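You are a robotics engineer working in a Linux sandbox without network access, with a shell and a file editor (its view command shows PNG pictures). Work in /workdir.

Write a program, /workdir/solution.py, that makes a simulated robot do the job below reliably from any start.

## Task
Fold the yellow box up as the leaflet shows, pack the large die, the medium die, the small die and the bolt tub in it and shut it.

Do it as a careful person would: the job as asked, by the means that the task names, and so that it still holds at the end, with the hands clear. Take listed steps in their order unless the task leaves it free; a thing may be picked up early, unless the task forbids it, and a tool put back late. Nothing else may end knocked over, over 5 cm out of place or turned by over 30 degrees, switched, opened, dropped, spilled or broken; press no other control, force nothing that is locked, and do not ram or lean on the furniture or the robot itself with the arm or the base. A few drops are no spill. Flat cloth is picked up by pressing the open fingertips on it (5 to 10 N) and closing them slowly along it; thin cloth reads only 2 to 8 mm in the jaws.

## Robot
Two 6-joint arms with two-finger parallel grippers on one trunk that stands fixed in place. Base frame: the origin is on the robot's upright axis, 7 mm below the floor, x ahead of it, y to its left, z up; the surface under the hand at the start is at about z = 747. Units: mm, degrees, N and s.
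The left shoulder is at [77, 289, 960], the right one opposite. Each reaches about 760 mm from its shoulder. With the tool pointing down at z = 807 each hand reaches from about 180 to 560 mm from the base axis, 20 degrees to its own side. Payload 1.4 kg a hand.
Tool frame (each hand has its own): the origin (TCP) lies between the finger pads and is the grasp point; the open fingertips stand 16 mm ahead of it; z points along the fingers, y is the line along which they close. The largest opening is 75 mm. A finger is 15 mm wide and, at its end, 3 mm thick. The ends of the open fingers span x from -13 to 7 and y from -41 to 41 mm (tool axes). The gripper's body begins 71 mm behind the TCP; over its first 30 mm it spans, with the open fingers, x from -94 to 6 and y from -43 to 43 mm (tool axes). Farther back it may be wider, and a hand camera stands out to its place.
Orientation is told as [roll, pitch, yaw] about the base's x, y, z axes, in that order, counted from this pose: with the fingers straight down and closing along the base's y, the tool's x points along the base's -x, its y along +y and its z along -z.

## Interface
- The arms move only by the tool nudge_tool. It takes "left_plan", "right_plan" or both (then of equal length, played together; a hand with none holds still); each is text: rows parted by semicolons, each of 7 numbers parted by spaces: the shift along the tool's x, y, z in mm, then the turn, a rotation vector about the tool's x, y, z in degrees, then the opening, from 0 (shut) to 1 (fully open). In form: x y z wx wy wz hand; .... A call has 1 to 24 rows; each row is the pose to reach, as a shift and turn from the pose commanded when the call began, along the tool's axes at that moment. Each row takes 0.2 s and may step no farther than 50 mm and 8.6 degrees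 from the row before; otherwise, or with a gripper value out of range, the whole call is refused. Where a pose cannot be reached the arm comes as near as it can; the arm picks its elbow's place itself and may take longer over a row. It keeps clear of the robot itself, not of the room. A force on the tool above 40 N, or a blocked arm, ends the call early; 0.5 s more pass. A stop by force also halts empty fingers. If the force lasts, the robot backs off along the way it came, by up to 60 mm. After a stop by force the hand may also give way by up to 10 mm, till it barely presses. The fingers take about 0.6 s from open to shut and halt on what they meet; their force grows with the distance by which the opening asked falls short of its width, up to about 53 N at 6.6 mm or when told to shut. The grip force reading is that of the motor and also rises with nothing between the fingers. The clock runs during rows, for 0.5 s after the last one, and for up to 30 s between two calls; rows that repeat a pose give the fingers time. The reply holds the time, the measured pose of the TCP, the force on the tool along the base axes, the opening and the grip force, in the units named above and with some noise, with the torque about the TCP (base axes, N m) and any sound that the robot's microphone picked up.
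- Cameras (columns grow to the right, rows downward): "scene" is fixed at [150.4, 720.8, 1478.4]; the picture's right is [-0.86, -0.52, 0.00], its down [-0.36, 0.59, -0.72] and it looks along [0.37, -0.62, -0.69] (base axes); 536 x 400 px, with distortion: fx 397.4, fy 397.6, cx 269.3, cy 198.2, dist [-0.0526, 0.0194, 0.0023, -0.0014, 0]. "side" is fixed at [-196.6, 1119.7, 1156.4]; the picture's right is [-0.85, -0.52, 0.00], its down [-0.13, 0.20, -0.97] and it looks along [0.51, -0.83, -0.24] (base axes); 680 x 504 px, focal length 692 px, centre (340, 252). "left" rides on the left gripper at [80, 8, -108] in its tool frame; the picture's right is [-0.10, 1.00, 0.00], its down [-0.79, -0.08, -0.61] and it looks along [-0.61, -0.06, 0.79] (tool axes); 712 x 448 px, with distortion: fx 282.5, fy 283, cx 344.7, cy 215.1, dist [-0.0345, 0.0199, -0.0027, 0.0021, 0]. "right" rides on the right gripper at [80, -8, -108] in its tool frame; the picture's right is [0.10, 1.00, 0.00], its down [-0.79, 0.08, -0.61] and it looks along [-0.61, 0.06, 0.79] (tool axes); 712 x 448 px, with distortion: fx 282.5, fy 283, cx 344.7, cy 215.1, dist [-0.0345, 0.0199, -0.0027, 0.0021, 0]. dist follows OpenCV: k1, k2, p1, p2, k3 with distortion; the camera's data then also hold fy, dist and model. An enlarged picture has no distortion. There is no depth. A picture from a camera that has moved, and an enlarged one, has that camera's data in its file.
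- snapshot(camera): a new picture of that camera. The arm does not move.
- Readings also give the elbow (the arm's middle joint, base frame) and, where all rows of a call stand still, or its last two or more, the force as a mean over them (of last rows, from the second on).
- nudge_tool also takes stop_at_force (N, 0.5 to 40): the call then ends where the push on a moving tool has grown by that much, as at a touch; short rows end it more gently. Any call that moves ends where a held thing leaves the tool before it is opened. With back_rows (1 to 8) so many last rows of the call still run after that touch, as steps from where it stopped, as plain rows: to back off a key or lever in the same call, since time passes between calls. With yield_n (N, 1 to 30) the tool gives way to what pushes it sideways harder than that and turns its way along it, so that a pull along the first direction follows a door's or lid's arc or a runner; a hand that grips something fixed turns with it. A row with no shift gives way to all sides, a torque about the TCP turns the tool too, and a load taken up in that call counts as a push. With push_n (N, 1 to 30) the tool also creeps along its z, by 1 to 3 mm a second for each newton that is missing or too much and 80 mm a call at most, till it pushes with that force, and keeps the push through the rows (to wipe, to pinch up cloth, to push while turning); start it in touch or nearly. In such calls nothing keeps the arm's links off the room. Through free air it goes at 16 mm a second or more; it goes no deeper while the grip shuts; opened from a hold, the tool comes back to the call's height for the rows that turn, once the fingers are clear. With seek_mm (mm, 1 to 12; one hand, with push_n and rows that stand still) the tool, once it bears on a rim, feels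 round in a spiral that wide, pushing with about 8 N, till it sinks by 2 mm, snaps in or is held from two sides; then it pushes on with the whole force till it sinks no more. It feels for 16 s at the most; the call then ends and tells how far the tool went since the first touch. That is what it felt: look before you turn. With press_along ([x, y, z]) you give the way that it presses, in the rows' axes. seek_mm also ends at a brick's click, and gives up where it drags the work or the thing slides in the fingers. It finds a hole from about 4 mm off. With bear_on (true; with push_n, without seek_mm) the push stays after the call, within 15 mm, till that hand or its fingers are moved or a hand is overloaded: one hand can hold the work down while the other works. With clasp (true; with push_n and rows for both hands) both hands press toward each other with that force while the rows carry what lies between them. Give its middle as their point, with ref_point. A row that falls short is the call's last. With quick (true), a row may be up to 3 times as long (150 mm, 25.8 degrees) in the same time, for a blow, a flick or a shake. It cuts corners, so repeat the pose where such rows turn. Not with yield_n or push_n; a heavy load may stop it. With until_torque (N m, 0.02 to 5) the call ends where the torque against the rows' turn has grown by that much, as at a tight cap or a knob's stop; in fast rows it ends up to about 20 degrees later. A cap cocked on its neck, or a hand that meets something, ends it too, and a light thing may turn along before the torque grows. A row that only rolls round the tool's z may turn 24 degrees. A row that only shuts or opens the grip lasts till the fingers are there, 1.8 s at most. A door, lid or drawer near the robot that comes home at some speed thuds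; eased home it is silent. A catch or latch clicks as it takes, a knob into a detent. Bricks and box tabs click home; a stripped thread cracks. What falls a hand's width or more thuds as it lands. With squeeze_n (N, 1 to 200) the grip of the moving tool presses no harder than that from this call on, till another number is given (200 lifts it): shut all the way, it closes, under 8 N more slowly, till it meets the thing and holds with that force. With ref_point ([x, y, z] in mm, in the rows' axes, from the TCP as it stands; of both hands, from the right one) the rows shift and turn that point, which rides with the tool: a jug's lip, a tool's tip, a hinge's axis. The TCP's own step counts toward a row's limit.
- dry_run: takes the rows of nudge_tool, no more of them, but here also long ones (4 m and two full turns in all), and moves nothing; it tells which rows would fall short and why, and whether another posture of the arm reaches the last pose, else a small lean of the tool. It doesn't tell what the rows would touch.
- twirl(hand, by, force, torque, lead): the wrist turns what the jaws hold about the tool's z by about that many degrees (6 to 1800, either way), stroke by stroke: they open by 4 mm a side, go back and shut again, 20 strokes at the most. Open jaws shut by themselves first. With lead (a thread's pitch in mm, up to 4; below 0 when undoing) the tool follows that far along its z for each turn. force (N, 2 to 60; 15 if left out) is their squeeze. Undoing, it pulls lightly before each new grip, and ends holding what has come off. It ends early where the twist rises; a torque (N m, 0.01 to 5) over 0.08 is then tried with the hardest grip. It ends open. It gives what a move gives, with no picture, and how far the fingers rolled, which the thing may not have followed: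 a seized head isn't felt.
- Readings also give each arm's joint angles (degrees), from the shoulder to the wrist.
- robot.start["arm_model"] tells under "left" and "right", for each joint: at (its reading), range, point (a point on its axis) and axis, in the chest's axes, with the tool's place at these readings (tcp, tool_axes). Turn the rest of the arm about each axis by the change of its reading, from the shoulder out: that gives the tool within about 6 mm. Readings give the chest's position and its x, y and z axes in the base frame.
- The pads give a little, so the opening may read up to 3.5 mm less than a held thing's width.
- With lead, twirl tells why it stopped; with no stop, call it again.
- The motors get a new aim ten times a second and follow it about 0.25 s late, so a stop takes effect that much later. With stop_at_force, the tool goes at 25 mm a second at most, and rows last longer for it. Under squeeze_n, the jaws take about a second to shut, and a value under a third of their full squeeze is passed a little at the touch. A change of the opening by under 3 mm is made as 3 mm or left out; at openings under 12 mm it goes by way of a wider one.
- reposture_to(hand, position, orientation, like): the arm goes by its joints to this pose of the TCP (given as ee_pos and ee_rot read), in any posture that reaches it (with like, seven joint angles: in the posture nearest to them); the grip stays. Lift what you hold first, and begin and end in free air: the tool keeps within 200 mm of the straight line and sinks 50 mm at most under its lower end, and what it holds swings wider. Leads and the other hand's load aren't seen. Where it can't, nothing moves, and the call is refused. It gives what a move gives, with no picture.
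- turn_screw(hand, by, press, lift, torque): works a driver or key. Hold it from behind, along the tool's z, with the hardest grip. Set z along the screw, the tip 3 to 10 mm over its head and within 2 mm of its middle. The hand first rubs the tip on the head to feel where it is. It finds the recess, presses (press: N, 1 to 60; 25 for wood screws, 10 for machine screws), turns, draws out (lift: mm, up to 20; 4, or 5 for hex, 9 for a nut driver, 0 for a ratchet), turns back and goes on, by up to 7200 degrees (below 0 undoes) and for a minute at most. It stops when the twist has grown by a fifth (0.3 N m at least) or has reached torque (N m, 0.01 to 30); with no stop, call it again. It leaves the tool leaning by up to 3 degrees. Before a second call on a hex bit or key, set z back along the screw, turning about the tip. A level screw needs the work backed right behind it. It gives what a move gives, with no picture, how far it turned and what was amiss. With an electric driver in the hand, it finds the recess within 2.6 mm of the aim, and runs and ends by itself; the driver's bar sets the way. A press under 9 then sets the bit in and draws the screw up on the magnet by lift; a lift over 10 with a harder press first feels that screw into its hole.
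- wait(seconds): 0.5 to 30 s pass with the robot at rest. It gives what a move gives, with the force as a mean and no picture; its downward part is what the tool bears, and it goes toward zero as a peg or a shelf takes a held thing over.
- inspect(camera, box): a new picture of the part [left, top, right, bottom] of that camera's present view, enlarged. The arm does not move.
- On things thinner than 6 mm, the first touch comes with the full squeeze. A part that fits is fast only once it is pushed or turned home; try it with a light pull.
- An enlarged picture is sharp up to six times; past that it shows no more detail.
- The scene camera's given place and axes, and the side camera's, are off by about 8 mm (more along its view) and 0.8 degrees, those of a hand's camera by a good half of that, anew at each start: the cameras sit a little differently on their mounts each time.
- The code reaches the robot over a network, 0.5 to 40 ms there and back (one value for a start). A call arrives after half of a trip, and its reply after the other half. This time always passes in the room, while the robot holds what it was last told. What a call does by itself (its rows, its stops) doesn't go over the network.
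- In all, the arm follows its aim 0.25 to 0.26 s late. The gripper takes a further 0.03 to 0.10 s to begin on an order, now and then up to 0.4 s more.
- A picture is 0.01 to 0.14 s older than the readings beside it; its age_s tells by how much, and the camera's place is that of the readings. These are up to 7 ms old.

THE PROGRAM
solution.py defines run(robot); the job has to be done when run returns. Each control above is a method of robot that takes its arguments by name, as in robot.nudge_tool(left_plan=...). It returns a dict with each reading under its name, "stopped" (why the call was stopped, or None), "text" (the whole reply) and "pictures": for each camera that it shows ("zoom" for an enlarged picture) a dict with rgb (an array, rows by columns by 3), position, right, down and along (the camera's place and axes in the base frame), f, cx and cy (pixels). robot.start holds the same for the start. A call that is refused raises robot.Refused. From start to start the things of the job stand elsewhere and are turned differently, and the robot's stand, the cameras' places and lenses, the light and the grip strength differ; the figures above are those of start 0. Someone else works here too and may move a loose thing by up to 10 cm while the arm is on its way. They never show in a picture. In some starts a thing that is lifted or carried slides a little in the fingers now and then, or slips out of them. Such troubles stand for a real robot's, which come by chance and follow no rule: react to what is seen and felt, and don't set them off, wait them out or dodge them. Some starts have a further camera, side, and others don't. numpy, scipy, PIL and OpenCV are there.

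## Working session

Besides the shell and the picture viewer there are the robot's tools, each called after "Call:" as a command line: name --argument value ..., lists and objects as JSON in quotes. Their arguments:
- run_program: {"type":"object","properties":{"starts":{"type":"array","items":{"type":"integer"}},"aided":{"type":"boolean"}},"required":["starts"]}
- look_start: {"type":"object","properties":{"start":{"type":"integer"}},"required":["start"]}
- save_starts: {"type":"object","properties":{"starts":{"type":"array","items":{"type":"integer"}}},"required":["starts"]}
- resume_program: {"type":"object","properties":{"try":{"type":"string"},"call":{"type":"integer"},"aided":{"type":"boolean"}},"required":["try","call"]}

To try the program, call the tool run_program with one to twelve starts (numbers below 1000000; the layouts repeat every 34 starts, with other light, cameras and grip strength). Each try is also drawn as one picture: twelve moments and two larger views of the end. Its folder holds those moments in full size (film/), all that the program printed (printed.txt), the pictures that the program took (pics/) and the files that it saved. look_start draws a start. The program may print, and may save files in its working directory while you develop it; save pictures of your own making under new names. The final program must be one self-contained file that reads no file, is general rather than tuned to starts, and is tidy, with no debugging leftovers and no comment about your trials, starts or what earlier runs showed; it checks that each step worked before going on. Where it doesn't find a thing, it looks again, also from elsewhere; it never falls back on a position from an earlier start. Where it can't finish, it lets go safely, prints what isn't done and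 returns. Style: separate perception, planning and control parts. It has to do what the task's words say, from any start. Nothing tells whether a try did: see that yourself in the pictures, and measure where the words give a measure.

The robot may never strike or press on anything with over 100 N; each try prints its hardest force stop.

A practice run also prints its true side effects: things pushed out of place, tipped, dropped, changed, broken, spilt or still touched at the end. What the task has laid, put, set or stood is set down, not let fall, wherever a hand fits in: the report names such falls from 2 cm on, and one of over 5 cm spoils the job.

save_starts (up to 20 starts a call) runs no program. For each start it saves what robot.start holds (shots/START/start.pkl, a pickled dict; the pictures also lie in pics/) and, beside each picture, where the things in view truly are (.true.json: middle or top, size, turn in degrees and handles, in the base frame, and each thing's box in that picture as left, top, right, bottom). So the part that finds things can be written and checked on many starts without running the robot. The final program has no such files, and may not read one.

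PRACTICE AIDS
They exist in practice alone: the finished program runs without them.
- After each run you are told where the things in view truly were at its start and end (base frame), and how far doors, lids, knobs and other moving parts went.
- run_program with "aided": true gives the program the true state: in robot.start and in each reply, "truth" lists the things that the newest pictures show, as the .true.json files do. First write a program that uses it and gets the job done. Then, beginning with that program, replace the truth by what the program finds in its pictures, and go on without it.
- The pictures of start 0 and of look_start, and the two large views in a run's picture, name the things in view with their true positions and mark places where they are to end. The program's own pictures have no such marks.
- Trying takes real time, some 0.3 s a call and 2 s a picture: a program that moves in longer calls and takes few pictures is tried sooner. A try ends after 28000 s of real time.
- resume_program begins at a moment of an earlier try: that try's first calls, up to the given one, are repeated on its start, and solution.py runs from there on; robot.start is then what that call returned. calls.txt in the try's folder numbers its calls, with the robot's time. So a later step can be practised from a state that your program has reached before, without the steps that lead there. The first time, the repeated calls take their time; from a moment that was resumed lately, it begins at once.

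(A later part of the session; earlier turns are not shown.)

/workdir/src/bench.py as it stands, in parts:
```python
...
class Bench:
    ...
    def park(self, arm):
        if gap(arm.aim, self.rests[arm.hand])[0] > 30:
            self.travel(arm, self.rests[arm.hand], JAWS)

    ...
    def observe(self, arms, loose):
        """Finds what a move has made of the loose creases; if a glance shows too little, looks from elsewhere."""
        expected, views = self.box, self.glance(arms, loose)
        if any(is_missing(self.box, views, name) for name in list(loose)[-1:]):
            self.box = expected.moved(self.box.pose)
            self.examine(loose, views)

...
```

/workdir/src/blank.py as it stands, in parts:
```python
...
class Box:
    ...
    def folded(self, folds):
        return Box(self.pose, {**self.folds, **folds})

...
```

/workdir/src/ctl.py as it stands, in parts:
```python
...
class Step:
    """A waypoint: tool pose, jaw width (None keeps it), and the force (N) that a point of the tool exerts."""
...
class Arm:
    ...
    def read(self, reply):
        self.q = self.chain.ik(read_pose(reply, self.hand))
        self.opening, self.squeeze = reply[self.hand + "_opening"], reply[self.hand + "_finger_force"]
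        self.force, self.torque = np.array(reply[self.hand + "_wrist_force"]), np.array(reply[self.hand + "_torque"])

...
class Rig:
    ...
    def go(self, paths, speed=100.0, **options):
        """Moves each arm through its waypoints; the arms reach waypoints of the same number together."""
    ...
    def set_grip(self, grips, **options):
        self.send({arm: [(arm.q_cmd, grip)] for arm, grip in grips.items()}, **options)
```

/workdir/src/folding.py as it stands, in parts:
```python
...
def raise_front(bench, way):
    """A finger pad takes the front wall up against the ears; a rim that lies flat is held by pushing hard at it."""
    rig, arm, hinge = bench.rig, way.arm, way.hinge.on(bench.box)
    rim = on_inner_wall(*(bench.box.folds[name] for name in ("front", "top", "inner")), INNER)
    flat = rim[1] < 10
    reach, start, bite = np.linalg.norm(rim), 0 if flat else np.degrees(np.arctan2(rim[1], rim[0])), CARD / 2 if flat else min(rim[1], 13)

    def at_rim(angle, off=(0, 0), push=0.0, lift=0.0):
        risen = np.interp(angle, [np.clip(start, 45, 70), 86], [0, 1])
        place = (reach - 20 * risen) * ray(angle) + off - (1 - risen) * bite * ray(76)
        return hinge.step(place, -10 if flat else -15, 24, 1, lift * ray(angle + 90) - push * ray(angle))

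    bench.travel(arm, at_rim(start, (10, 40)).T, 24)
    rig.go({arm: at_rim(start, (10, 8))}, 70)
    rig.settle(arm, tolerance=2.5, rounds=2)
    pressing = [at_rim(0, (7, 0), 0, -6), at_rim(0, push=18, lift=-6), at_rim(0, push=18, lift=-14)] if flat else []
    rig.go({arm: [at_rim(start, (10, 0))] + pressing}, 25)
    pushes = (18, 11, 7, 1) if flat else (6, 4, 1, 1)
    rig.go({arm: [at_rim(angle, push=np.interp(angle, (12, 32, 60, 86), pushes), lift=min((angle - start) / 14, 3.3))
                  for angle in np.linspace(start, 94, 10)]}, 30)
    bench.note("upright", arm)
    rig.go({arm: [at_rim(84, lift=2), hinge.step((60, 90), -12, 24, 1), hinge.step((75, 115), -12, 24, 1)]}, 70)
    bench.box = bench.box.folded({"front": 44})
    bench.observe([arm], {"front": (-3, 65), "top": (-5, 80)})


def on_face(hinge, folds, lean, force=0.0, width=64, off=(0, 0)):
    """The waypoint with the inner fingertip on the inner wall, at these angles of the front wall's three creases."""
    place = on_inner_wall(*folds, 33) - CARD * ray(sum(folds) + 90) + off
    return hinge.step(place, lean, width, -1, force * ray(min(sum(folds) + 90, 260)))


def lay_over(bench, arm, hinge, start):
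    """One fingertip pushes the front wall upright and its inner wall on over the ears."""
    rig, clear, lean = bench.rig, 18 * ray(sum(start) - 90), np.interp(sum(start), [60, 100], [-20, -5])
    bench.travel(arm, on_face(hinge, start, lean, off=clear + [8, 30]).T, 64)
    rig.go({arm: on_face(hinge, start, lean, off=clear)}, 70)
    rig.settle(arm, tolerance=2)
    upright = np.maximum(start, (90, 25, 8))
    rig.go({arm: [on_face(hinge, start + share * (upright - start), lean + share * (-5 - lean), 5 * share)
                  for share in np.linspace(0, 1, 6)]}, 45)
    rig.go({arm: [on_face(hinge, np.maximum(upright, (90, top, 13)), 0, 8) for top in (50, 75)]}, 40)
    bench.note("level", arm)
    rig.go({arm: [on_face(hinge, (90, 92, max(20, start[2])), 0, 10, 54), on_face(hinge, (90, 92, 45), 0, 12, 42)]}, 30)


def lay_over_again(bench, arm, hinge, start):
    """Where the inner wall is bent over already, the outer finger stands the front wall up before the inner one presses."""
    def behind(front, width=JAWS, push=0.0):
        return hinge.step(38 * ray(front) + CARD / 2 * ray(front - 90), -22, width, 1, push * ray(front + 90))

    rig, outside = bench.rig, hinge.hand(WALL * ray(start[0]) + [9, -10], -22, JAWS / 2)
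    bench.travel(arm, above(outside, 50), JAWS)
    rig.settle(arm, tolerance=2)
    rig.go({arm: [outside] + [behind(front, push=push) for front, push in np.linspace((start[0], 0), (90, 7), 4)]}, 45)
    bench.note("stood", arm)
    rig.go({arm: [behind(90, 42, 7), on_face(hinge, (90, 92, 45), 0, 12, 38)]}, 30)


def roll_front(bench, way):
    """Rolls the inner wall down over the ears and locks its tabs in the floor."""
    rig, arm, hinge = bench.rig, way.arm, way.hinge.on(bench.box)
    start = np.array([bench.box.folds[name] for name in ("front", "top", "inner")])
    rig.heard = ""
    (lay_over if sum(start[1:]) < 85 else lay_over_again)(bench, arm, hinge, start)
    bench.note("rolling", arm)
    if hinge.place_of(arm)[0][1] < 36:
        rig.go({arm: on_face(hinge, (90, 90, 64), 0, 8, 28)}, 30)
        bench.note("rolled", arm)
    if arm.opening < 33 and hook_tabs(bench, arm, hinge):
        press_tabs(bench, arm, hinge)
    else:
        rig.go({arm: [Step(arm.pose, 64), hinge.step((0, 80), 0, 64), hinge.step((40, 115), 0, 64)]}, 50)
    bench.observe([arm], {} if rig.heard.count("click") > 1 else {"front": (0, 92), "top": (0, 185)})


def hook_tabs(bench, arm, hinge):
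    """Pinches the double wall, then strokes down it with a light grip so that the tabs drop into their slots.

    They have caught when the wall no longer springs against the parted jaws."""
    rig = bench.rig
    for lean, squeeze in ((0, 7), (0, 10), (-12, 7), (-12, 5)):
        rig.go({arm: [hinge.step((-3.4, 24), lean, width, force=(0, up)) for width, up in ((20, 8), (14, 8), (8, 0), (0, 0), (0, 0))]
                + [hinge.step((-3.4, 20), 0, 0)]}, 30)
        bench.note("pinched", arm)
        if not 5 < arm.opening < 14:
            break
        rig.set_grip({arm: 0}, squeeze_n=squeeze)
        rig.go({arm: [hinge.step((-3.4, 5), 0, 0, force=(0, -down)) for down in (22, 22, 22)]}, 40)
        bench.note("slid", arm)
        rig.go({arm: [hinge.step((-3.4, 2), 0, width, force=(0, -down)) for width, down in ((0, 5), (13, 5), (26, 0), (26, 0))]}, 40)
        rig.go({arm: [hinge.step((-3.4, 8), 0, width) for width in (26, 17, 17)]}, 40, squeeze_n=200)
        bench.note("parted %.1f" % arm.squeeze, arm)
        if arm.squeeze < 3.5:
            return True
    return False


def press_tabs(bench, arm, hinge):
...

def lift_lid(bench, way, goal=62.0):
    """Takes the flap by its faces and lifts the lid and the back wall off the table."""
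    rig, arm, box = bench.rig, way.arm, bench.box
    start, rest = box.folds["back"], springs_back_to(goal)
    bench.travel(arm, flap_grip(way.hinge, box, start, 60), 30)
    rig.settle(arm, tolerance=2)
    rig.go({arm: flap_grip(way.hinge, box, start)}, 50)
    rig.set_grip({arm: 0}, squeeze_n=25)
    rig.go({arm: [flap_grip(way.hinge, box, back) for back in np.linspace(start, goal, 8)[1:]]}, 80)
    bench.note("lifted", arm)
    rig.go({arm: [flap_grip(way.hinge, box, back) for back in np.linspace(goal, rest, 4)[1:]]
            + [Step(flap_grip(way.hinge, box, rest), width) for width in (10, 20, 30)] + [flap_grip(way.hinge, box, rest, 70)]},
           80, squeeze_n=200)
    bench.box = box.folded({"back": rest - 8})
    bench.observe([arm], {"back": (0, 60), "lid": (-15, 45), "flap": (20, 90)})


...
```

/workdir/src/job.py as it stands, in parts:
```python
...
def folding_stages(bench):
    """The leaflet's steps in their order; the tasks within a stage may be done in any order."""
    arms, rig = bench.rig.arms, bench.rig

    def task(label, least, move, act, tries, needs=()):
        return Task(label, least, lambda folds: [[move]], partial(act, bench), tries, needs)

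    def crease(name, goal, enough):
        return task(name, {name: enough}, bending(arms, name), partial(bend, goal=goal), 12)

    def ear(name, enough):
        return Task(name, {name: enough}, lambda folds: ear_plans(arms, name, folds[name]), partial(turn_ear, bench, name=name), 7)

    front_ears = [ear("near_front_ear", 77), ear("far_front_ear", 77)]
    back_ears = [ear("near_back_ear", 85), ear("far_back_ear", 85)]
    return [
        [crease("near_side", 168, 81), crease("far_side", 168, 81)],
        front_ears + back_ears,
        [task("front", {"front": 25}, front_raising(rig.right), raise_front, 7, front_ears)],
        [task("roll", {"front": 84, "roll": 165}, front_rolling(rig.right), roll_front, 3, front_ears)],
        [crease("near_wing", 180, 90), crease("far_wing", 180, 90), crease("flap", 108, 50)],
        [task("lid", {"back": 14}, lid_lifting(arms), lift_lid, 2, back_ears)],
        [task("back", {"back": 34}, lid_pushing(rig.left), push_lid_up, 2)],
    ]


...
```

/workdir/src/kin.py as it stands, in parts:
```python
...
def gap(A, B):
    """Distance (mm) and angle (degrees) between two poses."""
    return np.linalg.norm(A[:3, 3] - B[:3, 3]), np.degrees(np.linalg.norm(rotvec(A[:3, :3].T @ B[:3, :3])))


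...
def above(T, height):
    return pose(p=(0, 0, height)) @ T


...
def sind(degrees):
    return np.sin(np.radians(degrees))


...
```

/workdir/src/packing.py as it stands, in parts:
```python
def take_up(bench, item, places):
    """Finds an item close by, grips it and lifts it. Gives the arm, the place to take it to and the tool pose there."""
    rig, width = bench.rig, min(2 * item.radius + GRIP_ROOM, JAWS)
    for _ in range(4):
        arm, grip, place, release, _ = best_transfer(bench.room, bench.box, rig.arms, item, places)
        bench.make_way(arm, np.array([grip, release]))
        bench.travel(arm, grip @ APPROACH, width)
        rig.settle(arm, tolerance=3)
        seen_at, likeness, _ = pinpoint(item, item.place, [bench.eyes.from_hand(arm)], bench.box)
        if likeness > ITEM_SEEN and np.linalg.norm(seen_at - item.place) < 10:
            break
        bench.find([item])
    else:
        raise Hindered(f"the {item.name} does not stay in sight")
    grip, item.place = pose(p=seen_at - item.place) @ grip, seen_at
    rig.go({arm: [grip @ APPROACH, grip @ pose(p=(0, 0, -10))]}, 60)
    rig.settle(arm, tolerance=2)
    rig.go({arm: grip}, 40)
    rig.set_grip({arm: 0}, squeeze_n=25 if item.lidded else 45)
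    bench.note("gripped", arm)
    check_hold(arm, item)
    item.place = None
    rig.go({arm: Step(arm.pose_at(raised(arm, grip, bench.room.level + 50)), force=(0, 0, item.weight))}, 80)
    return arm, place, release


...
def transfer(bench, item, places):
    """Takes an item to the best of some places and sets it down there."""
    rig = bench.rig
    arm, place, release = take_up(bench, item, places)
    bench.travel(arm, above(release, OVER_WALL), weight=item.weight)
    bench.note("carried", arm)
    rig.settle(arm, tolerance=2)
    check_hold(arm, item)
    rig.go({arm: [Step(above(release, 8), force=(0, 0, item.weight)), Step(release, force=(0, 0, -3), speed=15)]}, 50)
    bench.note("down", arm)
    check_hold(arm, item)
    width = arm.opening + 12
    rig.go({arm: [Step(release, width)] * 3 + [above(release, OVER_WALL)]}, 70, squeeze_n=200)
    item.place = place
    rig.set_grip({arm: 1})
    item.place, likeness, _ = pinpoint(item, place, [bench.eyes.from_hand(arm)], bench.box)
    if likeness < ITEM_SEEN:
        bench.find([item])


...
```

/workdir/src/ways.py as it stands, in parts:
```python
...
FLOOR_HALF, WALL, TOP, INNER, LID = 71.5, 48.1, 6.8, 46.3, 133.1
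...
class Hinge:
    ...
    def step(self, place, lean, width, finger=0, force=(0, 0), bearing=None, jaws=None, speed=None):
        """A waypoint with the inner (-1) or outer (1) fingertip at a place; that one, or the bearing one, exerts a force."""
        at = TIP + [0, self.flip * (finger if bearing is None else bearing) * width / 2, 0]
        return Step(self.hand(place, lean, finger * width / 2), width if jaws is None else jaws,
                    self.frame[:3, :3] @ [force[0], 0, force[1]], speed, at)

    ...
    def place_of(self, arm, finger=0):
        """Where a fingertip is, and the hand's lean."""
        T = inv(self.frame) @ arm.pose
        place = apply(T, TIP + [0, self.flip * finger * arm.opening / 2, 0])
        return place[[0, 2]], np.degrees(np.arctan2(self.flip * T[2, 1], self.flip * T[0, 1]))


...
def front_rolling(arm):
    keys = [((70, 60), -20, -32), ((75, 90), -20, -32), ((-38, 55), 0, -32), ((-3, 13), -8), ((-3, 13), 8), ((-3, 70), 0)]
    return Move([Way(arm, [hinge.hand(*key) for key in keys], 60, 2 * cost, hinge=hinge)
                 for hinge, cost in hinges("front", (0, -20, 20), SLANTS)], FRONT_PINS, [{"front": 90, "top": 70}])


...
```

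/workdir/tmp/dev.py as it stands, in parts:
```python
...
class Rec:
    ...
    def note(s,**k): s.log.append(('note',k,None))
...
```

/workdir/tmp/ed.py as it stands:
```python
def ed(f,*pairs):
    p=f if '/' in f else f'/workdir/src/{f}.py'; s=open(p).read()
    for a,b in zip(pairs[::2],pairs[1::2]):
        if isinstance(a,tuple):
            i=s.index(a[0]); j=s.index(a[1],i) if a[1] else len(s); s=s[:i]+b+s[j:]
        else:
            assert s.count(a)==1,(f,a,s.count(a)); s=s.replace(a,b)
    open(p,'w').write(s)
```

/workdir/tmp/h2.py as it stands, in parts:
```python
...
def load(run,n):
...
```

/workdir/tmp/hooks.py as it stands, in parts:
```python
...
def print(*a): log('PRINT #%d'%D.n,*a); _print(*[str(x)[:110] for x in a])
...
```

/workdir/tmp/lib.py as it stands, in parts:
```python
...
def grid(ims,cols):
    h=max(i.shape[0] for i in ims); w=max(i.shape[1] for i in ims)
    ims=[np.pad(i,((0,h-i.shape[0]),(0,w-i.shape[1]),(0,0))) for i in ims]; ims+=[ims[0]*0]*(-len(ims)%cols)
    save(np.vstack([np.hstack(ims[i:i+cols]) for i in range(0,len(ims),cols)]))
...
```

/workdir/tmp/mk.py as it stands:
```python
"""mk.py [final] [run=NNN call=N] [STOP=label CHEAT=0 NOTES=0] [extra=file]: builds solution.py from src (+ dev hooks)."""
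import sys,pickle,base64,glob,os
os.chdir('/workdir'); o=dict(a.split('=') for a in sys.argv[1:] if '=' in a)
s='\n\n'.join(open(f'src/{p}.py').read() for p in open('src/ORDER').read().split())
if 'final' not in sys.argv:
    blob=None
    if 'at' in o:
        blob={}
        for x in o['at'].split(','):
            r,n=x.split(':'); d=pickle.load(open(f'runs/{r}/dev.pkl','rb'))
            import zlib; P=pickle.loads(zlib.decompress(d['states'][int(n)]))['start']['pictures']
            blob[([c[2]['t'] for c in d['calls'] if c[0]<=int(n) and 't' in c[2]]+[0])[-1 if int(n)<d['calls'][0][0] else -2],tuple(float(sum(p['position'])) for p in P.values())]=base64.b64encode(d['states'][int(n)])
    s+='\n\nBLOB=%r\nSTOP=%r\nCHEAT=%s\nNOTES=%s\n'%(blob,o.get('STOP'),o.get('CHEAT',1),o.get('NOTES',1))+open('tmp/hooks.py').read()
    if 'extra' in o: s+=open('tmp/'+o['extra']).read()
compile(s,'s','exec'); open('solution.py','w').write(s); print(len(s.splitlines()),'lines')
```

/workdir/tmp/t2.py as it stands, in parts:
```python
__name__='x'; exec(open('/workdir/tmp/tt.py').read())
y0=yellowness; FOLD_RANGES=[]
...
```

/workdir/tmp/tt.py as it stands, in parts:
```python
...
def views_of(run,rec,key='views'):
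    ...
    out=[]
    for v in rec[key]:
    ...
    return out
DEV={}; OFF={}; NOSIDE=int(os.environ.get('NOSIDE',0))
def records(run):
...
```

Call:
resume_program --try "113_start21" --call 571 --aided true

```text
start 21: the program ran to its end; ended at 1165 s after 55 calls; force stops 0; side effects: die box is still touched; picture: runs/118_start21/film.png
truly, at the start (base frame, mm): yellow box middle [431.0, 101.0, 747.0], turned 10.0 degrees; large die middle [468.0, -178.0, 762.0], turned -132.0 degrees; yellow box inside top [431.0, 102.0, 748.0], turned 10.0 degrees; medium die middle [274.0, -77.0, 760.0], turned 166.0 degrees; small die middle [359.0, -219.0, 759.0], turned 170.0 degrees; bolt tub middle [445.0, -95.0, 761.0], turned 6.0 degrees; yellow box left side middle [322.0, 82.0, 747.0], turned to 0.0 degrees (shut 90.0, open 0.0); yellow box left back ear middle [306.0, 176.0, 747.0], turned to 0.0 degrees (shut 90.0, open 0.0); yellow box left front ear middle [339.0, -14.0, 747.0], turned to -0.0 degrees (shut 90.0, open 0.0); yellow box back wall middle [415.0, 195.0, 747.0], turned to -0.0 degrees (shut 90.0, open 0.0); yellow box front wall middle [448.0, 6.0, 747.0], turned to -0.0 degrees (shut 90.0, open 0.0); yellow box wall top middle [452.0, -21.0, 747.0], turned to -0.0 degrees (shut 90.0, open 0.0); yellow box left lid wing middle [300.0, 270.0, 747.0], turned to 0.0 degrees (shut 90.0, open 0.0); yellow box inner wall middle [457.0, -47.0, 747.0], turned to 0.0 degrees (shut 90.0, open 0.0); yellow box lid middle [399.0, 284.0, 747.0], turned to -0.0 degrees (shut 90.0, open 0.0); yellow box right side middle [540.0, 120.0, 747.0], turned to 0.0 degrees (shut 90.0, open 0.0)
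truly, at the end (base frame, mm): yellow box middle [406.0, 122.0, 747.0], turned -28.0 degrees; large die middle [468.0, -178.0, 762.0], turned -132.0 degrees; yellow box inside top [407.0, 123.0, 748.0], turned -28.0 degrees; medium die middle [274.0, -77.0, 760.0], turned 166.0 degrees; small die middle [359.0, -219.0, 759.0], turned 170.0 degrees; bolt tub middle [445.0, -95.0, 761.0], turned 6.0 degrees; yellow box front wall middle [372.0, 58.0, 771.0], turned to 89.4 degrees (shut 90.0, open 0.0); yellow box inner wall middle [376.0, 64.0, 772.0], turned to 94.3 degrees (shut 90.0, open 0.0); yellow box wall top middle [374.0, 61.0, 795.0], turned to 84.8 degrees (shut 90.0, open 0.0); yellow box back wall middle [450.0, 206.0, 747.0], turned to 0.0 degrees (shut 90.0, open 0.0); yellow box right front ear middle [425.0, 34.0, 771.0], turned to 89.6 degrees (shut 90.0, open 0.0); yellow box left front ear middle [323.0, 88.0, 771.0], turned to 89.6 degrees (shut 90.0, open 0.0); yellow box right back ear middle [490.0, 153.0, 771.0], turned to 92.5 degrees (shut 90.0, open 0.0); yellow box left back ear middle [384.0, 210.0, 771.0], turned to 90.5 degrees (shut 90.0, open 0.0); yellow box right side middle [483.0, 81.0, 771.0], turned to 89.0 degrees (shut 90.0, open 0.0); yellow box left side middle [329.0, 162.0, 771.0], turned to 89.0 degrees (shut 90.0, open 0.0)
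truly, parts that move: yellow box left side turns from 90 (shut) to 0 (open) degrees: 0 at the start, 0 to 89 on the way, 89 at the end; yellow box left back ear turns from 90 (shut) to 0 (open) degrees: 0 at the start, 0 to 90.5 on the way, 90.5 at the end; yellow box left front ear turns from 90 (shut) to 0 (open) degrees: -0 at the start, -0 to 93.5 on the way, 89.6 at the end; yellow box back wall turns from 90 (shut) to 0 (open) degrees: -0 at the start, -0 to 0.1 on the way, 0 at the end; yellow box front wall turns from 90 (shut) to 0 (open) degrees: -0 at the start, -0 to 90.7 on the way, 89.4 at the end; yellow box wall top turns from 90 (shut) to 0 (open) degrees: -0 at the start, -0 to 86.4 on the way, 84.8 at the end; yellow box left lid wing turns from 90 (shut) to 0 (open) degrees: 0 at the start, 0 to 0 on the way, 0 at the end; yellow box inner wall turns from 90 (shut) to 0 (open) degrees: 0 at the start, 0 to 109.3 on the way, 94.3 at the end
```

```bash
cd /workdir && cut -c1-160 runs/118*/dev.txt | tail -n +3 | head -40
```

```text
  see#584 (394,122,-28)  agree 0.78/379
   stood#587 tip [  1.5 -36.1  58.8] dev [1.5 2.2 4.2] op 75.0 front=91 top=41 nfe=94 ffe=93
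   rolling#590 tip [ -4.7 -59.6   3.8] dev [ -4.6  -0.6 -24.5] op 39.4 front=88 top=49 inner=93
   rolled#592 tip [ -2.5 -62.1   5. ] dev [ -2.5  -0.6 -17.3] op 29.0 front=89 top=55 inner=102 ns=87
   rolled [-9.4  3.5] l1 op29.0 [ 88.7  55.2 102.1  86.9  86.9] 
   lean [-11.    8.9] l-16 op26.4 [ 88.7  56.8 101.9  87.   87. ] 
   shut [-7.5  7.8] l-16 op18.5 [ 89.3  59.9 109.3  87.4  87.4] 
   half [-1.8  2.2] l-7 op12.5 [ 89.7  68.2 108.6  88.1  88.1] 
   -3 [-0.5  1.5] l-2 op9.2 [ 89.9  72.1 108.   88.4  88.4] 
   +3 [-0.1  2. ] l4 op9.2 [ 90.5  72.4 107.8  88.5  88.5] 
   slid [ 0.9 -1.4] l1 op9.0 [ 89.9  72.4 107.8  88.5  88.5] 
   parted [-0.7  9.7] l0 op24.2 [ 89.7  71.8 107.   88.4  88.4] 
   lean [-6.3  8.4] l-15 op27.1 [ 89.7  71.8 107.   88.4  88.4] 
   shut [-7.3  9. ] l-15 op18.0 [ 89.6  72.4 106.4  88.4  88.4] 
   [615] click, click 
   half [0.2 4.2] l-6 op11.4 [89.3 80.7 98.3 88.6 88.6] 
   -3 [1.5 3.9] l-2 op8.8 [89.5 83.8 96.8 88.7 88.7] 
   +3 [1.9 4.3] l4 op9.0 [90.5 86.4 94.3 89.  89. ] 
   slid [ 3.3 -2. ] l1 op9.2 [90.  86.4 94.2 89.  89. ] 
   parted [1.4 9.3] l1 op24.2 [89.4 84.8 94.3 89.  89. ] 
END #626 t=1165 wall 109
```

```bash
cd /workdir && cat > tmp/e.py <<'EOF'
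exec(open('tmp/ed.py').read())
ed('folding', ('''    bench.note("rolling", arm)''','def lift_lid('),
'''    bench.note("rolling", arm)
    if (hinge.place_of(arm)[0] < (0, 36)).all():
        rig.go({arm: on_face(hinge, (90, 90, 64), 0, 8, 28)}, 30)
        lock_tabs(bench, arm, hinge)
    else:
        rig.go({arm: [Step(arm.pose, 64), hinge.step((0, 80), 0, 64), hinge.step((40, 115), 0, 64)]}, 50)
    bench.observe([arm], {} if clicked(rig) else {"front": (0, 92), "top": (0, 185)})


def clicked(rig):
    return rig.heard.count("click") > 1


def lock_tabs(bench, arm, hinge):
    """Pinches the double wall with the hand leaning out and rolls it upright, so that the inner pad drives the tabs home."""
    def astride(lean, width, down=0):
        return hinge.step((20 * sind(lean) - TOP / 2, 14), lean, width, force=(0, -down))

    rig = bench.rig
    for _ in range(5):
        last = clicked(rig)
        rig.go({arm: [astride(0, 26), astride(-16, 28)]}, 40)
        rig.set_grip({arm: 0})
        rig.go({arm: [astride(lean, 0, 10) for lean in (-8, -8, -3, -3, 3, 3)]}, 30)
        bench.note("pinched", arm)
        rig.go({arm: [astride(0, width, 10) for width in (0, 13)]}, 40)
        if last:
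            break
    rig.go({arm: [astride(0, 32), above(astride(0, 32).T, 70)]}, 60)
    bench.box = bench.box.folded(dict.fromkeys(("front", "top", "inner", "near_side", "far_side", "near_front_ear", "far_front_ear"), 90))


''','''    bench.note("stood", arm)
    rig.go({arm: [behind(90, 42, 7), on_face(hinge, (90, 92, 45), 0, 12, 38)]}, 30)
''','''    if hinge.place_of(arm, 1)[0][1] < WALL:
        rig.go({arm: [behind(90, 42, 7), on_face(hinge, (90, 92, 45), 0, 12, 38)]}, 30)
''','''    bench.note("upright", arm)
''','','''    bench.note("level", arm)
''','')
ed('ways','((-3, 13), -8), ((-3, 13), 8), ((-3, 70), 0)]','((-9, 13), -16), ((-3, 13), 3), ((-3, 80), 0)]')
ed('packing','''    bench.note("gripped", arm)
''','','''    bench.note("carried", arm)
''','','''    bench.note("down", arm)
''','')
ed('bench','''        if gap(arm.aim, self.rests[arm.hand])[0] > 30:''','''        if arm.hand in self.rests and gap(arm.aim, self.rests[arm.hand])[0] > 30:''')
ed('job','roll_front, 3, front_ears','roll_front, 5, front_ears')
EOF
python3 tmp/e.py; python3 tmp/mk.py CHEAT=0; cat tmp/lg.py
```

```text
2459 lines
"""lg.py RUN [fromcall]: compact log"""
import sys,glob,re
for d in sorted(glob.glob(f'/workdir/runs/{sys.argv[1]}*')):
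    out=[]; last=None; n0=int(sys.argv[2]) if len(sys.argv)>2 and sys.argv[2]!='v' else 0; on=not n0
    for l in open(d+'/dev.txt').read().splitlines():
        m=re.match(r'#(\d+) t=(\S+) (\w+) (\w)(.*)',l)
        if m and int(m[1])>=n0: on=True
        if not on or (not any('#' in o[:3] for o in out) and l.startswith(('   find','survey')) and not n0 and 'v' not in sys.argv) or 'left the tool' in l or l.startswith('mount') or 'frame off' in l: continue
        if m:
            if m[3] in('carry','drag'): out.append(f'\n#{m[1]} {m[3]} {m[4]}{m[5]}'); last=None
            elif m[3]!=last: out.append(f'\n#{m[1]} {m[3]} {m[4]}:'); last=m[3]
            continue
        m=re.match(r'\s+see#(\d+) \(.*?\) (.*?) ?agree (\S+)/(\d+)(.*)',l)
        if m:
            s=','.join(x.split('=')[1] for x in m[2].split()); e=m[5]
            if float(m[3])<.7: e=f' ag{m[3]}'+e
            t=re.search(r' TRUE (.*?) SEEN (.*?)( POSE.*| tilt.*|$)',e)
            if t:
                p=[(a,b.split('=')[1]) for a,b in zip(t[1].split(),t[2].split())]; p=[f'{a}(seen {b})' for a,b in p if abs(float(a.split('=')[1])-float(b))>6]
                e=e.replace(t[0],''.join(' '+x for x in p)+t[3])
            if s or e: out.append(' '+s+(f' [#{m[1]}{e}]' if e else ''))
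        else: out.append('\n'+l[:170]); last=None
    print('==',d.split('/')[-1],''.join(out))
```

Call:
run_program --starts '[2,7,10,26]' --aided true

```text
start 2: the program ran to its end; ended at 1337 s after 696 calls; force stops 2, the hardest at 40 N; side effects: none; picture: runs/119_start2/film.png
truly, at the start (base frame, mm): yellow box middle [434.0, 75.0, 737.0], turned -38.0 degrees; large die middle [303.0, -249.0, 752.0], turned 79.0 degrees; yellow box inside top [435.0, 76.0, 738.0], turned -38.0 degrees; medium die middle [459.0, -245.0, 750.0], turned -93.0 degrees; small die middle [369.0, -311.0, 749.0], turned -131.0 degrees; bolt tub middle [288.0, -319.0, 751.0], turned -86.0 degrees; yellow box left front ear middle [287.0, 66.0, 737.0], turned to -0.0 degrees (shut 90.0, open 0.0); yellow box wall top middle [358.0, -22.0, 737.0], turned to -0.0 degrees (shut 90.0, open 0.0); yellow box inner wall middle [342.0, -43.0, 737.0], turned to 0.0 degrees (shut 90.0, open 0.0); yellow box front wall middle [375.0, 0.0, 737.0], turned to -0.0 degrees (shut 90.0, open 0.0); yellow box left side middle [347.0, 143.0, 737.0], turned to 0.0 degrees (shut 90.0, open 0.0); yellow box right front ear middle [461.0, -70.0, 737.0], turned to -0.0 degrees (shut 90.0, open 0.0); yellow box left back ear middle [406.0, 218.0, 737.0], turned to 0.0 degrees (shut 90.0, open 0.0); yellow box right side middle [521.0, 7.0, 737.0], turned to 0.0 degrees (shut 90.0, open 0.0); yellow box back wall middle [493.0, 150.0, 737.0], turned to -0.0 degrees (shut 90.0, open 0.0); yellow box right back ear middle [580.0, 82.0, 737.0], turned to 0.0 degrees (shut 90.0, open 0.0)
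truly, at the end (base frame, mm): yellow box middle [341.0, 58.0, 737.0], turned -21.0 degrees; large die middle [303.0, -249.0, 752.0], turned 79.0 degrees; yellow box inside top [341.0, 59.0, 739.0], turned -21.0 degrees; medium die middle [459.0, -245.0, 750.0], turned -93.0 degrees; small die middle [369.0, -311.0, 749.0], turned -131.0 degrees; bolt tub middle [288.0, -319.0, 751.0], turned -86.0 degrees; yellow box left lid wing middle [314.0, 270.0, 737.0], turned to 0.1 degrees (shut 90.0, open 0.0); yellow box lid flap middle [436.0, 313.0, 737.0], turned to 0.4 degrees (shut 90.0, open 0.0); yellow box lid middle [406.0, 232.0, 737.0], turned to -0.0 degrees (shut 90.0, open 0.0); yellow box left back ear middle [306.0, 144.0, 764.0], turned to 90.0 degrees (shut 90.0, open 0.0); yellow box back wall middle [374.0, 148.0, 737.0], turned to 0.0 degrees (shut 90.0, open 0.0); yellow box left side middle [256.0, 90.0, 761.0], turned to 82.0 degrees (shut 90.0, open 0.0); yellow box wall top middle [305.0, -36.0, 778.0], turned to 42.0 degrees (shut 90.0, open 0.0); yellow box right lid wing middle [501.0, 200.0, 737.0], turned to 0.1 degrees (shut 90.0, open 0.0); yellow box right back ear middle [423.0, 99.0, 764.0], turned to 91.0 degrees (shut 90.0, open 0.0); yellow box inner wall middle [313.0, -15.0, 788.0], turned to 70.2 degrees (shut 90.0, open 0.0)
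truly, parts that move: yellow box left front ear turns from 90 (shut) to 0 (open) degrees: -0 at the start, -25.1 to 163.9 on the way, 86.3 at the end; yellow box wall top turns from 90 (shut) to 0 (open) degrees: -0 at the start, -0.3 to 74.4 on the way, 42 at the end; yellow box inner wall turns from 90 (shut) to 0 (open) degrees: 0 at the start, 0 to 121.7 on the way, 70.2 at the end; yellow box front wall turns from 90 (shut) to 0 (open) degrees: -0 at the start, -6.5 to 92.5 on the way, 52.1 at the end; yellow box left side turns from 90 (shut) to 0 (open) degrees: 0 at the start, 0 to 146.5 on the way, 82 at the end; yellow box right front ear turns from 90 (shut) to 0 (open) degrees: -0 at the start, -21.9 to 163.1 on the way, 84.8 at the end; yellow box left back ear turns from 90 (shut) to 0 (open) degrees: 0 at the start, -25.1 to 164.3 on the way, 90 at the end; yellow box right side turns from 90 (shut) to 0 (open) degrees: 0 at the start, 0 to 146.1 on the way, 82.5 at the end
Trying again: stopped in row 3 (right hand): the force on the tool passed its limit at 40 N (the readings are from after the
Trying again: stopped in row 4 (right hand): the force on the tool passed its limit at 40 N (the readings are from after the
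Not done: the roll does not fold

start 7: the program ran to its end; ended at 1850 s after 901 calls; force stops 0; side effects: die box on the floor; picture: runs/119_start7/film.png
truly, at the start (base frame, mm): yellow box middle [483.0, 167.0, 750.0], turned 19.0 degrees; large die middle [570.0, -85.0, 765.0], turned 109.0 degrees; yellow box inside top [483.0, 169.0, 751.0], turned 19.0 degrees; medium die middle [538.0, -234.0, 763.0], turned 4.0 degrees; small die middle [447.0, -81.0, 762.0], turned 117.0 degrees; bolt tub middle [356.0, -157.0, 764.0], turned 23.0 degrees; yellow box left side middle [379.0, 132.0, 750.0], turned to 0.0 degrees (shut 90.0, open 0.0); yellow box left back ear middle [348.0, 222.0, 750.0], turned to 0.0 degrees (shut 90.0, open 0.0); yellow box left front ear middle [410.0, 40.0, 750.0], turned to -0.0 degrees (shut 90.0, open 0.0); yellow box back wall middle [453.0, 258.0, 750.0], turned to -0.0 degrees (shut 90.0, open 0.0); yellow box front wall middle [514.0, 76.0, 750.0], turned to -0.0 degrees (shut 90.0, open 0.0); yellow box left lid wing middle [328.0, 315.0, 750.0], turned to 0.0 degrees (shut 90.0, open 0.0); yellow box wall top middle [523.0, 51.0, 750.0], turned to -0.0 degrees (shut 90.0, open 0.0); yellow box inner wall middle [531.0, 25.0, 750.0], turned to 0.0 degrees (shut 90.0, open 0.0); yellow box lid middle [424.0, 344.0, 750.0], turned to -0.0 degrees (shut 90.0, open 0.0); yellow box right side middle [588.0, 203.0, 750.0], turned to 0.0 degrees (shut 90.0, open 0.0)
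truly, at the end (base frame, mm): yellow box middle [236.0, 92.0, 45.0], turned -84.0 degrees; large die middle [570.0, -85.0, 765.0], turned 109.0 degrees; yellow box inside top [238.0, 92.0, 46.0], turned -84.0 degrees; medium die middle [538.0, -234.0, 763.0], turned 4.0 degrees; small die middle [447.0, -81.0, 762.0], turned 117.0 degrees; bolt tub middle [356.0, -157.0, 764.0], turned 23.0 degrees; caddy middle [525.0, 676.0, 761.0], turned -91.0 degrees; die box leaflet middle [777.0, 182.0, 881.0], turned -87.0 degrees
truly, parts that move: yellow box left side turns from 90 (shut) to 0 (open) degrees: 0 at the start, 0 to 143.5 on the way, 89.6 at the end; yellow box left back ear turns from 90 (shut) to 0 (open) degrees: 0 at the start, -14.5 to 165.1 on the way, 90.4 at the end; yellow box left front ear turns from 90 (shut) to 0 (open) degrees: -0 at the start, -14.5 to 162.7 on the way, 89.6 at the end; yellow box back wall turns from 90 (shut) to 0 (open) degrees: -0 at the start, -1.1 to 90.6 on the way, 37.2 at the end; yellow box front wall turns from 90 (shut) to 0 (open) degrees: -0 at the start, -4.5 to 91.2 on the way, 89.4 at the end; yellow box left lid wing turns from 90 (shut) to 0 (open) degrees: 0 at the start, 0 to 163 on the way, 97 at the end; yellow box wall top turns from 90 (shut) to 0 (open) degrees: -0 at the start, -0.3 to 96.9 on the way, 89.1 at the end; yellow box inner wall turns from 90 (shut) to 0 (open) degrees: 0 at the start, 0 to 108.1 on the way, 90 at the end
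Not done: the box is not packed

start 10: the program ran to its end; ended at 1158 s after 618 calls; force stops 0; side effects: none; picture: runs/119_start10/film.png
truly, at the start (base frame, mm): yellow box middle [433.0, 79.0, 733.0], turned 8.0 degrees; large die middle [606.0, -165.0, 748.0], turned -45.0 degrees; yellow box inside top [433.0, 81.0, 734.0], turned 8.0 degrees; medium die middle [403.0, -212.0, 746.0], turned 47.0 degrees; small die middle [490.0, -215.0, 745.0], turned 85.0 degrees; bolt tub middle [366.0, -135.0, 747.0], turned 47.0 degrees; yellow box left side middle [324.0, 64.0, 733.0], turned to 0.0 degrees (shut 90.0, open 0.0); yellow box left front ear middle [337.0, -32.0, 733.0], turned to -0.0 degrees (shut 90.0, open 0.0); yellow box left back ear middle [311.0, 159.0, 733.0], turned to 0.0 degrees (shut 90.0, open 0.0); yellow box front wall middle [446.0, -15.0, 733.0], turned to -0.0 degrees (shut 90.0, open 0.0); yellow box wall top middle [450.0, -43.0, 733.0], turned to -0.0 degrees (shut 90.0, open 0.0); yellow box back wall middle [420.0, 174.0, 733.0], turned to -0.0 degrees (shut 90.0, open 0.0); yellow box inner wall middle [454.0, -69.0, 733.0], turned to 0.0 degrees (shut 90.0, open 0.0); yellow box left lid wing middle [309.0, 253.0, 733.0], turned to 0.0 degrees (shut 90.0, open 0.0); yellow box lid middle [408.0, 264.0, 733.0], turned to -0.0 degrees (shut 90.0, open 0.0); yellow box right side middle [543.0, 94.0, 733.0], turned to 0.0 degrees (shut 90.0, open 0.0)
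truly, at the end (base frame, mm): yellow box middle [395.0, 105.0, 733.0], turned 21.0 degrees; large die middle [606.0, -165.0, 748.0], turned -45.0 degrees; yellow box inside top [395.0, 107.0, 734.0], turned 21.0 degrees; medium die middle [403.0, -212.0, 746.0], turned 47.0 degrees; small die middle [490.0, -215.0, 745.0], turned 85.0 degrees; bolt tub middle [366.0, -135.0, 747.0], turned 47.0 degrees; yellow box lid flap middle [314.0, 313.0, 846.0], turned to 58.9 degrees (shut 90.0, open 0.0); yellow box right lid wing middle [412.0, 286.0, 804.0], turned to 92.4 degrees (shut 90.0, open 0.0); yellow box lid middle [333.0, 265.0, 787.0], turned to 16.4 degrees (shut 90.0, open 0.0); yellow box left lid wing middle [261.0, 228.0, 804.0], turned to 95.1 degrees (shut 90.0, open 0.0); yellow box right back ear middle [426.0, 190.0, 757.0], turned to 90.4 degrees (shut 90.0, open 0.0); yellow box back wall middle [361.0, 193.0, 741.0], turned to 19.3 degrees (shut 90.0, open 0.0); caddy middle [451.0, 637.0, 744.0], turned -90.0 degrees; yellow box left back ear middle [315.0, 147.0, 757.0], turned to 90.4 degrees (shut 90.0, open 0.0); yellow box right side middle [476.0, 137.0, 757.0], turned to 89.1 degrees (shut 90.0, open 0.0); yellow box left side middle [314.0, 74.0, 757.0], turned to 89.1 degrees (shut 90.0, open 0.0)
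truly, parts that move: yellow box left side turns from 90 (shut) to 0 (open) degrees: 0 at the start, 0 to 143.4 on the way, 89.1 at the end; yellow box left front ear turns from 90 (shut) to 0 (open) degrees: -0 at the start, -18.9 to 163.4 on the way, 89.6 at the end; yellow box left back ear turns from 90 (shut) to 0 (open) degrees: 0 at the start, -18.9 to 165 on the way, 90.4 at the end; yellow box front wall turns from 90 (shut) to 0 (open) degrees: -0 at the start, -7.3 to 91.8 on the way, 89.4 at the end; yellow box wall top turns from 90 (shut) to 0 (open) degrees: -0 at the start, -0.3 to 89.3 on the way, 85.5 at the end; yellow box back wall turns from 90 (shut) to 0 (open) degrees: -0 at the start, -0.3 to 19.3 on the way, 19.3 at the end; yellow box inner wall turns from 90 (shut) to 0 (open) degrees: 0 at the start, 0 to 104.2 on the way, 93.6 at the end; yellow box left lid wing turns from 90 (shut) to 0 (open) degrees: 0 at the start, 0 to 158.8 on the way, 95.1 at the end
Not done: the back does not fold

start 26: the program ran to its end; ended at 1288 s after 626 calls; force stops 2, the hardest at 40 N; side effects: none; picture: runs/119_start26/film.png
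truly, at the start (base frame, mm): yellow box middle [409.0, 171.0, 751.0], turned 5.0 degrees; large die middle [427.0, -46.0, 766.0], turned 68.0 degrees; yellow box inside top [409.0, 173.0, 752.0], turned 5.0 degrees; medium die middle [373.0, -154.0, 764.0], turned 149.0 degrees; small die middle [546.0, -152.0, 763.0], turned -156.0 degrees; bolt tub middle [293.0, -68.0, 765.0], turned -179.0 degrees; yellow box left front ear middle [306.0, 65.0, 751.0], turned to -0.0 degrees (shut 90.0, open 0.0); yellow box left side middle [298.0, 162.0, 751.0], turned to 0.0 degrees (shut 90.0, open 0.0); yellow box inner wall middle [421.0, 22.0, 751.0], turned to 0.0 degrees (shut 90.0, open 0.0); yellow box front wall middle [417.0, 76.0, 751.0], turned to -0.0 degrees (shut 90.0, open 0.0); yellow box wall top middle [419.0, 48.0, 751.0], turned to -0.0 degrees (shut 90.0, open 0.0); yellow box left back ear middle [291.0, 257.0, 751.0], turned to 0.0 degrees (shut 90.0, open 0.0); yellow box back wall middle [401.0, 267.0, 751.0], turned to -0.0 degrees (shut 90.0, open 0.0); yellow box right front ear middle [527.0, 83.0, 751.0], turned to -0.0 degrees (shut 90.0, open 0.0); yellow box left lid wing middle [293.0, 352.0, 751.0], turned to 0.0 degrees (shut 90.0, open 0.0); yellow box right side middle [519.0, 180.0, 751.0], turned to 0.0 degrees (shut 90.0, open 0.0)
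truly, at the end (base frame, mm): yellow box middle [394.0, 107.0, 751.0], turned -4.0 degrees; large die middle [427.0, -46.0, 766.0], turned 68.0 degrees; yellow box inside top [395.0, 109.0, 752.0], turned -4.0 degrees; medium die middle [373.0, -154.0, 764.0], turned 149.0 degrees; small die middle [546.0, -152.0, 763.0], turned -156.0 degrees; bolt tub middle [293.0, -68.0, 765.0], turned -179.0 degrees; yellow box lid flap middle [411.0, 379.0, 751.0], turned to 0.0 degrees (shut 90.0, open 0.0); yellow box lid middle [406.0, 293.0, 751.0], turned to -0.0 degrees (shut 90.0, open 0.0); yellow box left lid wing middle [306.0, 302.0, 751.0], turned to 0.0 degrees (shut 90.0, open 0.0); yellow box right lid wing middle [506.0, 290.0, 751.0], turned to 0.2 degrees (shut 90.0, open 0.0); yellow box back wall middle [400.0, 203.0, 751.0], turned to 0.0 degrees (shut 90.0, open 0.0); yellow box left back ear middle [336.0, 179.0, 778.0], turned to 90.1 degrees (shut 90.0, open 0.0); yellow box right back ear middle [462.0, 170.0, 778.0], turned to 91.6 degrees (shut 90.0, open 0.0); caddy middle [392.0, 673.0, 762.0], turned -85.0 degrees; yellow box left side middle [305.0, 112.0, 775.0], turned to 82.6 degrees (shut 90.0, open 0.0); yellow box right side middle [484.0, 101.0, 775.0], turned to 82.1 degrees (shut 90.0, open 0.0)
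truly, parts that move: yellow box left front ear turns from 90 (shut) to 0 (open) degrees: -0 at the start, -19.4 to 162.3 on the way, 86.3 at the end; yellow box left side turns from 90 (shut) to 0 (open) degrees: 0 at the start, 0 to 144.3 on the way, 82.6 at the end; yellow box inner wall turns from 90 (shut) to 0 (open) degrees: 0 at the start, -0.5 to 121.1 on the way, 70.4 at the end; yellow box front wall turns from 90 (shut) to 0 (open) degrees: -0 at the start, -7.3 to 94.2 on the way, 51.9 at the end; yellow box wall top turns from 90 (shut) to 0 (open) degrees: -0 at the start, -0.6 to 67.6 on the way, 38.2 at the end; yellow box left back ear turns from 90 (shut) to 0 (open) degrees: 0 at the start, -19.4 to 164.4 on the way, 90.1 at the end; yellow box back wall turns from 90 (shut) to 0 (open) degrees: -0 at the start, -1.5 to 2 on the way, 0 at the end; yellow box right front ear turns from 90 (shut) to 0 (open) degrees: -0 at the start, -23.4 to 137.4 on the way, 81.2 at the end
Trying again: stopped in row 18 (left hand): the force on the tool passed its limit at 40 N (the readings are from after the
Trying again: stopped in row 5 (right hand): the force on the tool passed its limit at 40 N (the readings are from after the
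Not done: the large die cannot be found
```

```bash
cd /workdir && python3 tmp/lg.py 119 | cut -c1-200 | wc
```

```text
    234    2222   13076
```

```bash
cd /workdir && python3 tmp/lg.py 119_start7 | cut -c1-190 | grep -v "find#\|examined" | head -48; python3 tmp/lg.py 119_start10 | cut -c1-190 | grep -v "find#\|examined"
```

```text
== 119_start7 
#60 near_side l: 0 1 1 18 30 38 74 81
#166 far_side l: 3 8 23 32 67 79 [#247 moved 5/0] 82
#268 far_back_ear l: 82
#287 near_back_ear l: 91
#302 far_back_ear l: 93
#318 carry l to (385,160,0)
#328 far_front_ear l: 74 [#348 moved 21/7]
   settle#359 l [7.4, 5.7, 1.3] 85
#368 near_front_ear l: 85
#400 front r: 29,35
#416 roll r:
   rolling#427 tip [-24.9 -58.    4.4] dev [ -4.9   3.  -24. ] op 41.8 front=88 top=95 inner=46 fs=90 fbe=93
   pinched#433 tip [-25.5 -71.6   4.6] dev [ -5.5  -2.5 -11.9] op 8.5 front=90 top=73 inner=107 fs=88 fbe=93
   [438] click, click 
   pinched#439 tip [-25.7 -72.7   7.2] dev [-5.6 -3.6 -9.3] op 8.9 front=90 top=90 inner=91 fs=89 fbe=93
   pinched#445 tip [-26.2 -72.8   7. ] dev [-6.2 -3.7 -9.6] op 8.9 front=90 top=94 inner=87 fs=90 fbe=93
#452 flap l: 0 18 37 58
#501 near_wing l: 18 35 82 97
#548 far_wing l: 17 31 78 98
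#610 lid l:
   lifted#622 tip [  1.4 150.3 180.1] dev [ 1.4  2.3 -5.3] op 2.2 back=54 lid=12 flap=36 17,1,52
#628 carry l to (400,160,20)
#640 back l:
   settle#646 r [4.0, 6.0, 5.8, 2.3]
   pushed#652 tip [-39.6  27.4 136.6] dev [-4.6  4.6 -8.2] op 0.0 back=91 lid=27 39,10
#658 t=1250 pack -
#658 carry l to (310,20,0)  [#671 ag0.19 moved 23/3 POSE OFF 18.1/0.8 tilt 41]
#671 t=1279 pack -
#671 carry l to (310,20,0)
   [672] thud   [#680 ag0.00 moved 184/35 POSE OFF 215.6/118.7 tilt 30]
#680 t=1295 pack -
#680 carry l to (310,0,0)  [#690 ag0.00 moved 184/30 POSE OFF 60.5/113.7 tilt 30]
#690 t=1340 pack -
#690 carry l to (310,20,0)  [#701 ag0.00 moved 184/35 POSE OFF 72.8/118.7 tilt 30]
#701 t=1364 pack -
#701 carry l to (310,20,0)  [#709 ag0.00 moved 184/35 POSE OFF 72.8/118.7 tilt 30]
#709 t=1385 pack -
#709 carry l to (310,20,0)  [#717 ag0.00 moved 184/35 POSE OFF 72.8/118.7 tilt 30]
#717 t=1406 pack -
#717 carry l to (310,20,0)  [#725 ag0.00 moved 184/35 POSE OFF 72.8/118.7 tilt 30]
#725 t=1426 pack -
#725 carry l to (310,20,0)  [#734 ag0.00 moved 184/35 POSE OFF 72.8/118.7 tilt 30]
#734 t=1448 pack -
#734 carry l to (310,20,0)  [#743 ag0.00 moved 184/35 POSE OFF 72.8/118.7 tilt 30]
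#743 t=1470 pack -
#743 carry l to (310,20,0)  [#751 ag0.00 moved 184/30 POSE OFF 72.8/113.7 tilt 30]
#751 t=1490 pack -
== 119_start10 
#55 near_side l: 18 30 57 74 79 81 82
#135 far_side l: 0 18 29 39 72 80 82
#231 near_front_ear r: 86
#247 near_back_ear l: 90
#263 far_back_ear l: 74 88
#301 carry r to (370,120,-10)
#311 far_front_ear r: 78
#342 front r: 29,31
#360 roll r:
   rolling#373 tip [ -1.6 -58.1   2.6] dev [ -1.6   2.9 -24.6] op 41.8 front=87 top=80 inner=63 fs=88
   pinched#378 tip [ -3.2 -70.6   4.9] dev [ -3.2  -1.4 -10.6] op 8.9 front=90 top=76 inner=104 fs=89
   [383] click, click 
   pinched#383 tip [ -6.5 -71.9   4.2] dev [ -6.5  -2.7 -11.3] op 8.9 front=90 top=84 inner=96 fs=89
   pinched#388 tip [ -7.2 -72.6   4.3] dev [ -7.2  -3.5 -11.2] op 8.9 front=90 top=89 inner=91 fs=89
#395 near_wing l: 19 36 81 96
#447 far_wing l: 15 29 66 98
#505 flap l: 22 49 62
#551 lid l:
   lifted#564 tip [ -0.  154.6 179.3] dev [-0.   2.4 -3. ] op 2.2 top=87 inner=92 lid=11 flap=41 18,0,56
#570 carry l to (385,100,20)
#580 back l:
   pushed#590 tip [-36.1 265.8  50.6] dev [ -1.1 240.5 -95.4] op 0.0 top=86 inner=94 flap=53 16,-1
#596 back l:
   pushed#605 tip [-46.9 156.7  55.5] dev [-11.9 132.2 -90.1] op 0.0 top=86 inner=94 lid=43 flap=78 18,18
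PRINT #611 Not done: the back does not fold
END #618 t=1158 wall 1176
```

```bash
cd /workdir && cat > tmp/ca.py <<'EOF'
"""ca.py FULLRUN from to hand: readings"""
import sys,pickle,numpy as np
d=pickle.load(open(f'runs/{sys.argv[1]}/dev.pkl','rb')); h=sys.argv[4]; I=lambda v:[int(round(x)) for x in v]
for n,k,r in d['calls']:
    if int(sys.argv[2])<=n<=int(sys.argv[3]) and h+'_ee_pos' in r and k[0] in 'nrw': print(n,k[:3],I(r[h+'_ee_pos']),I(np.array(r[h+'_joint angles'])[[0,1,3,4,5,6]]),I(r[h+'_wrist_force']),r[h+'_opening'],*[(x+str(r[x]))[:130] for x in r if 'reach' in x],(r['stopped'] or '')[:60])
EOF
cat > tmp/ov.py <<'EOF'
"""ov.py width FULLRUN:n[:viewindices] ...: raw views of observations"""
__name__='x'; exec(open('/workdir/tmp/tt.py').read())
W=int(sys.argv[1]); ims=[]
for a in sys.argv[2:]:
    a=a.split(':'); run='/workdir/runs/'+a[0]; records(run); o=[o for o in DEV[run]['obs'] if o.get('n')==int(a[1])][0]; V=views_of(run,o)
    for i in (map(int,a[2]) if len(a)>2 else range(len(V))):
        im=np.clip(V[i].smooth,0,255).astype(np.uint8); s=min(W/im.shape[1],.8*W/im.shape[0]); im=cv2.resize(im,None,fx=s,fy=s,interpolation=cv2.INTER_AREA); cv2.putText(im,a[0][4:]+'#'+a[1],(2,12),0,.45,(255,255,255)); ims.append(im)
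grid(ims,1200//W)
EOF
python3 tmp/ca.py 119_start10 586 592 left; python3 tmp/ca.py 119_start7 659 672 left; grep -n "see#5[89]\|see#60" runs/119_start10/dev.txt | cut -c1-60; python3 tmp/ov.py 400 119_start7:657:1 119_start7:671:12 119_start10:595
```

```text
588 nud [254, 371, 827] [-44, 21, 128, 47, 54, -27] [2, 2, -2] 0.0 
589 nud [259, 368, 794] [-43, 26, 131, 38, 53, -25] [0, 2, 2] 0.0 left hand out of reach, approached as far as the arm canrow 4 (row 4: the arm would meet the robot's body; short by 10.0 mm and 0. 
590 nud [262, 352, 791] [-39, 26, 132, 35, 53, -21] [0, 2, 0] 0.0 left hand out of reach, approached as far as the arm canrow 2 (row 2: the arm would meet the robot's body; short by 13.0 mm and 2. 
592 nud [182, 548, 781] [-71, 49, 93, 68, 66, -56] [0, -3, -1] 0.0 
659 nud [294, 373, 893] [-40, 18, 116, 62, 49, -23] [-1, -3, -1] 0.0 
660 nud [412, 96, 892] [24, 37, 76, 66, 86, 48] [-6, 3, -2] 30.0 
661 nud [427, 85, 832] [25, 46, 76, 58, 86, 48] [-4, 3, -1] 36.3 
662 nud [428, 88, 834] [24, 45, 75, 58, 86, 48] [0, -1, -2] 36.3 
663 nud [429, 86, 835] [24, 45, 75, 59, 86, 47] [-2, 0, -2] 36.3 
664 nud [428, 85, 788] [25, 49, 79, 51, 86, 47] [-1, 0, 3] 36.3 
665 nud [429, 85, 788] [25, 49, 79, 50, 86, 47] [0, 0, 2] 8.9 
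666 nud [305, -59, 795] [50, 50, 76, 53, 86, 52] [-6, 5, 0] 8.9 
667 nud [309, -57, 797] [49, 50, 76, 53, 86, 52] [-2, 1, -2] 8.9 
668 nud [308, -54, 833] [49, 47, 72, 60, 86, 51] [0, -1, -2] 34.8 
672 nud [279, -65, 831] [53, 45, 76, 58, 87, 53] [4, -6, -2] 34.8 
96:  see#580 (385,101,21)  agree 0.78/546
98:  see#587 (385,101,21)  agree 0.84/407
100:  see#595 (385,101,21) back=16 lid=-1 agree 0.80/294
102:  see#601 (385,101,21)  agree 0.84/337
```

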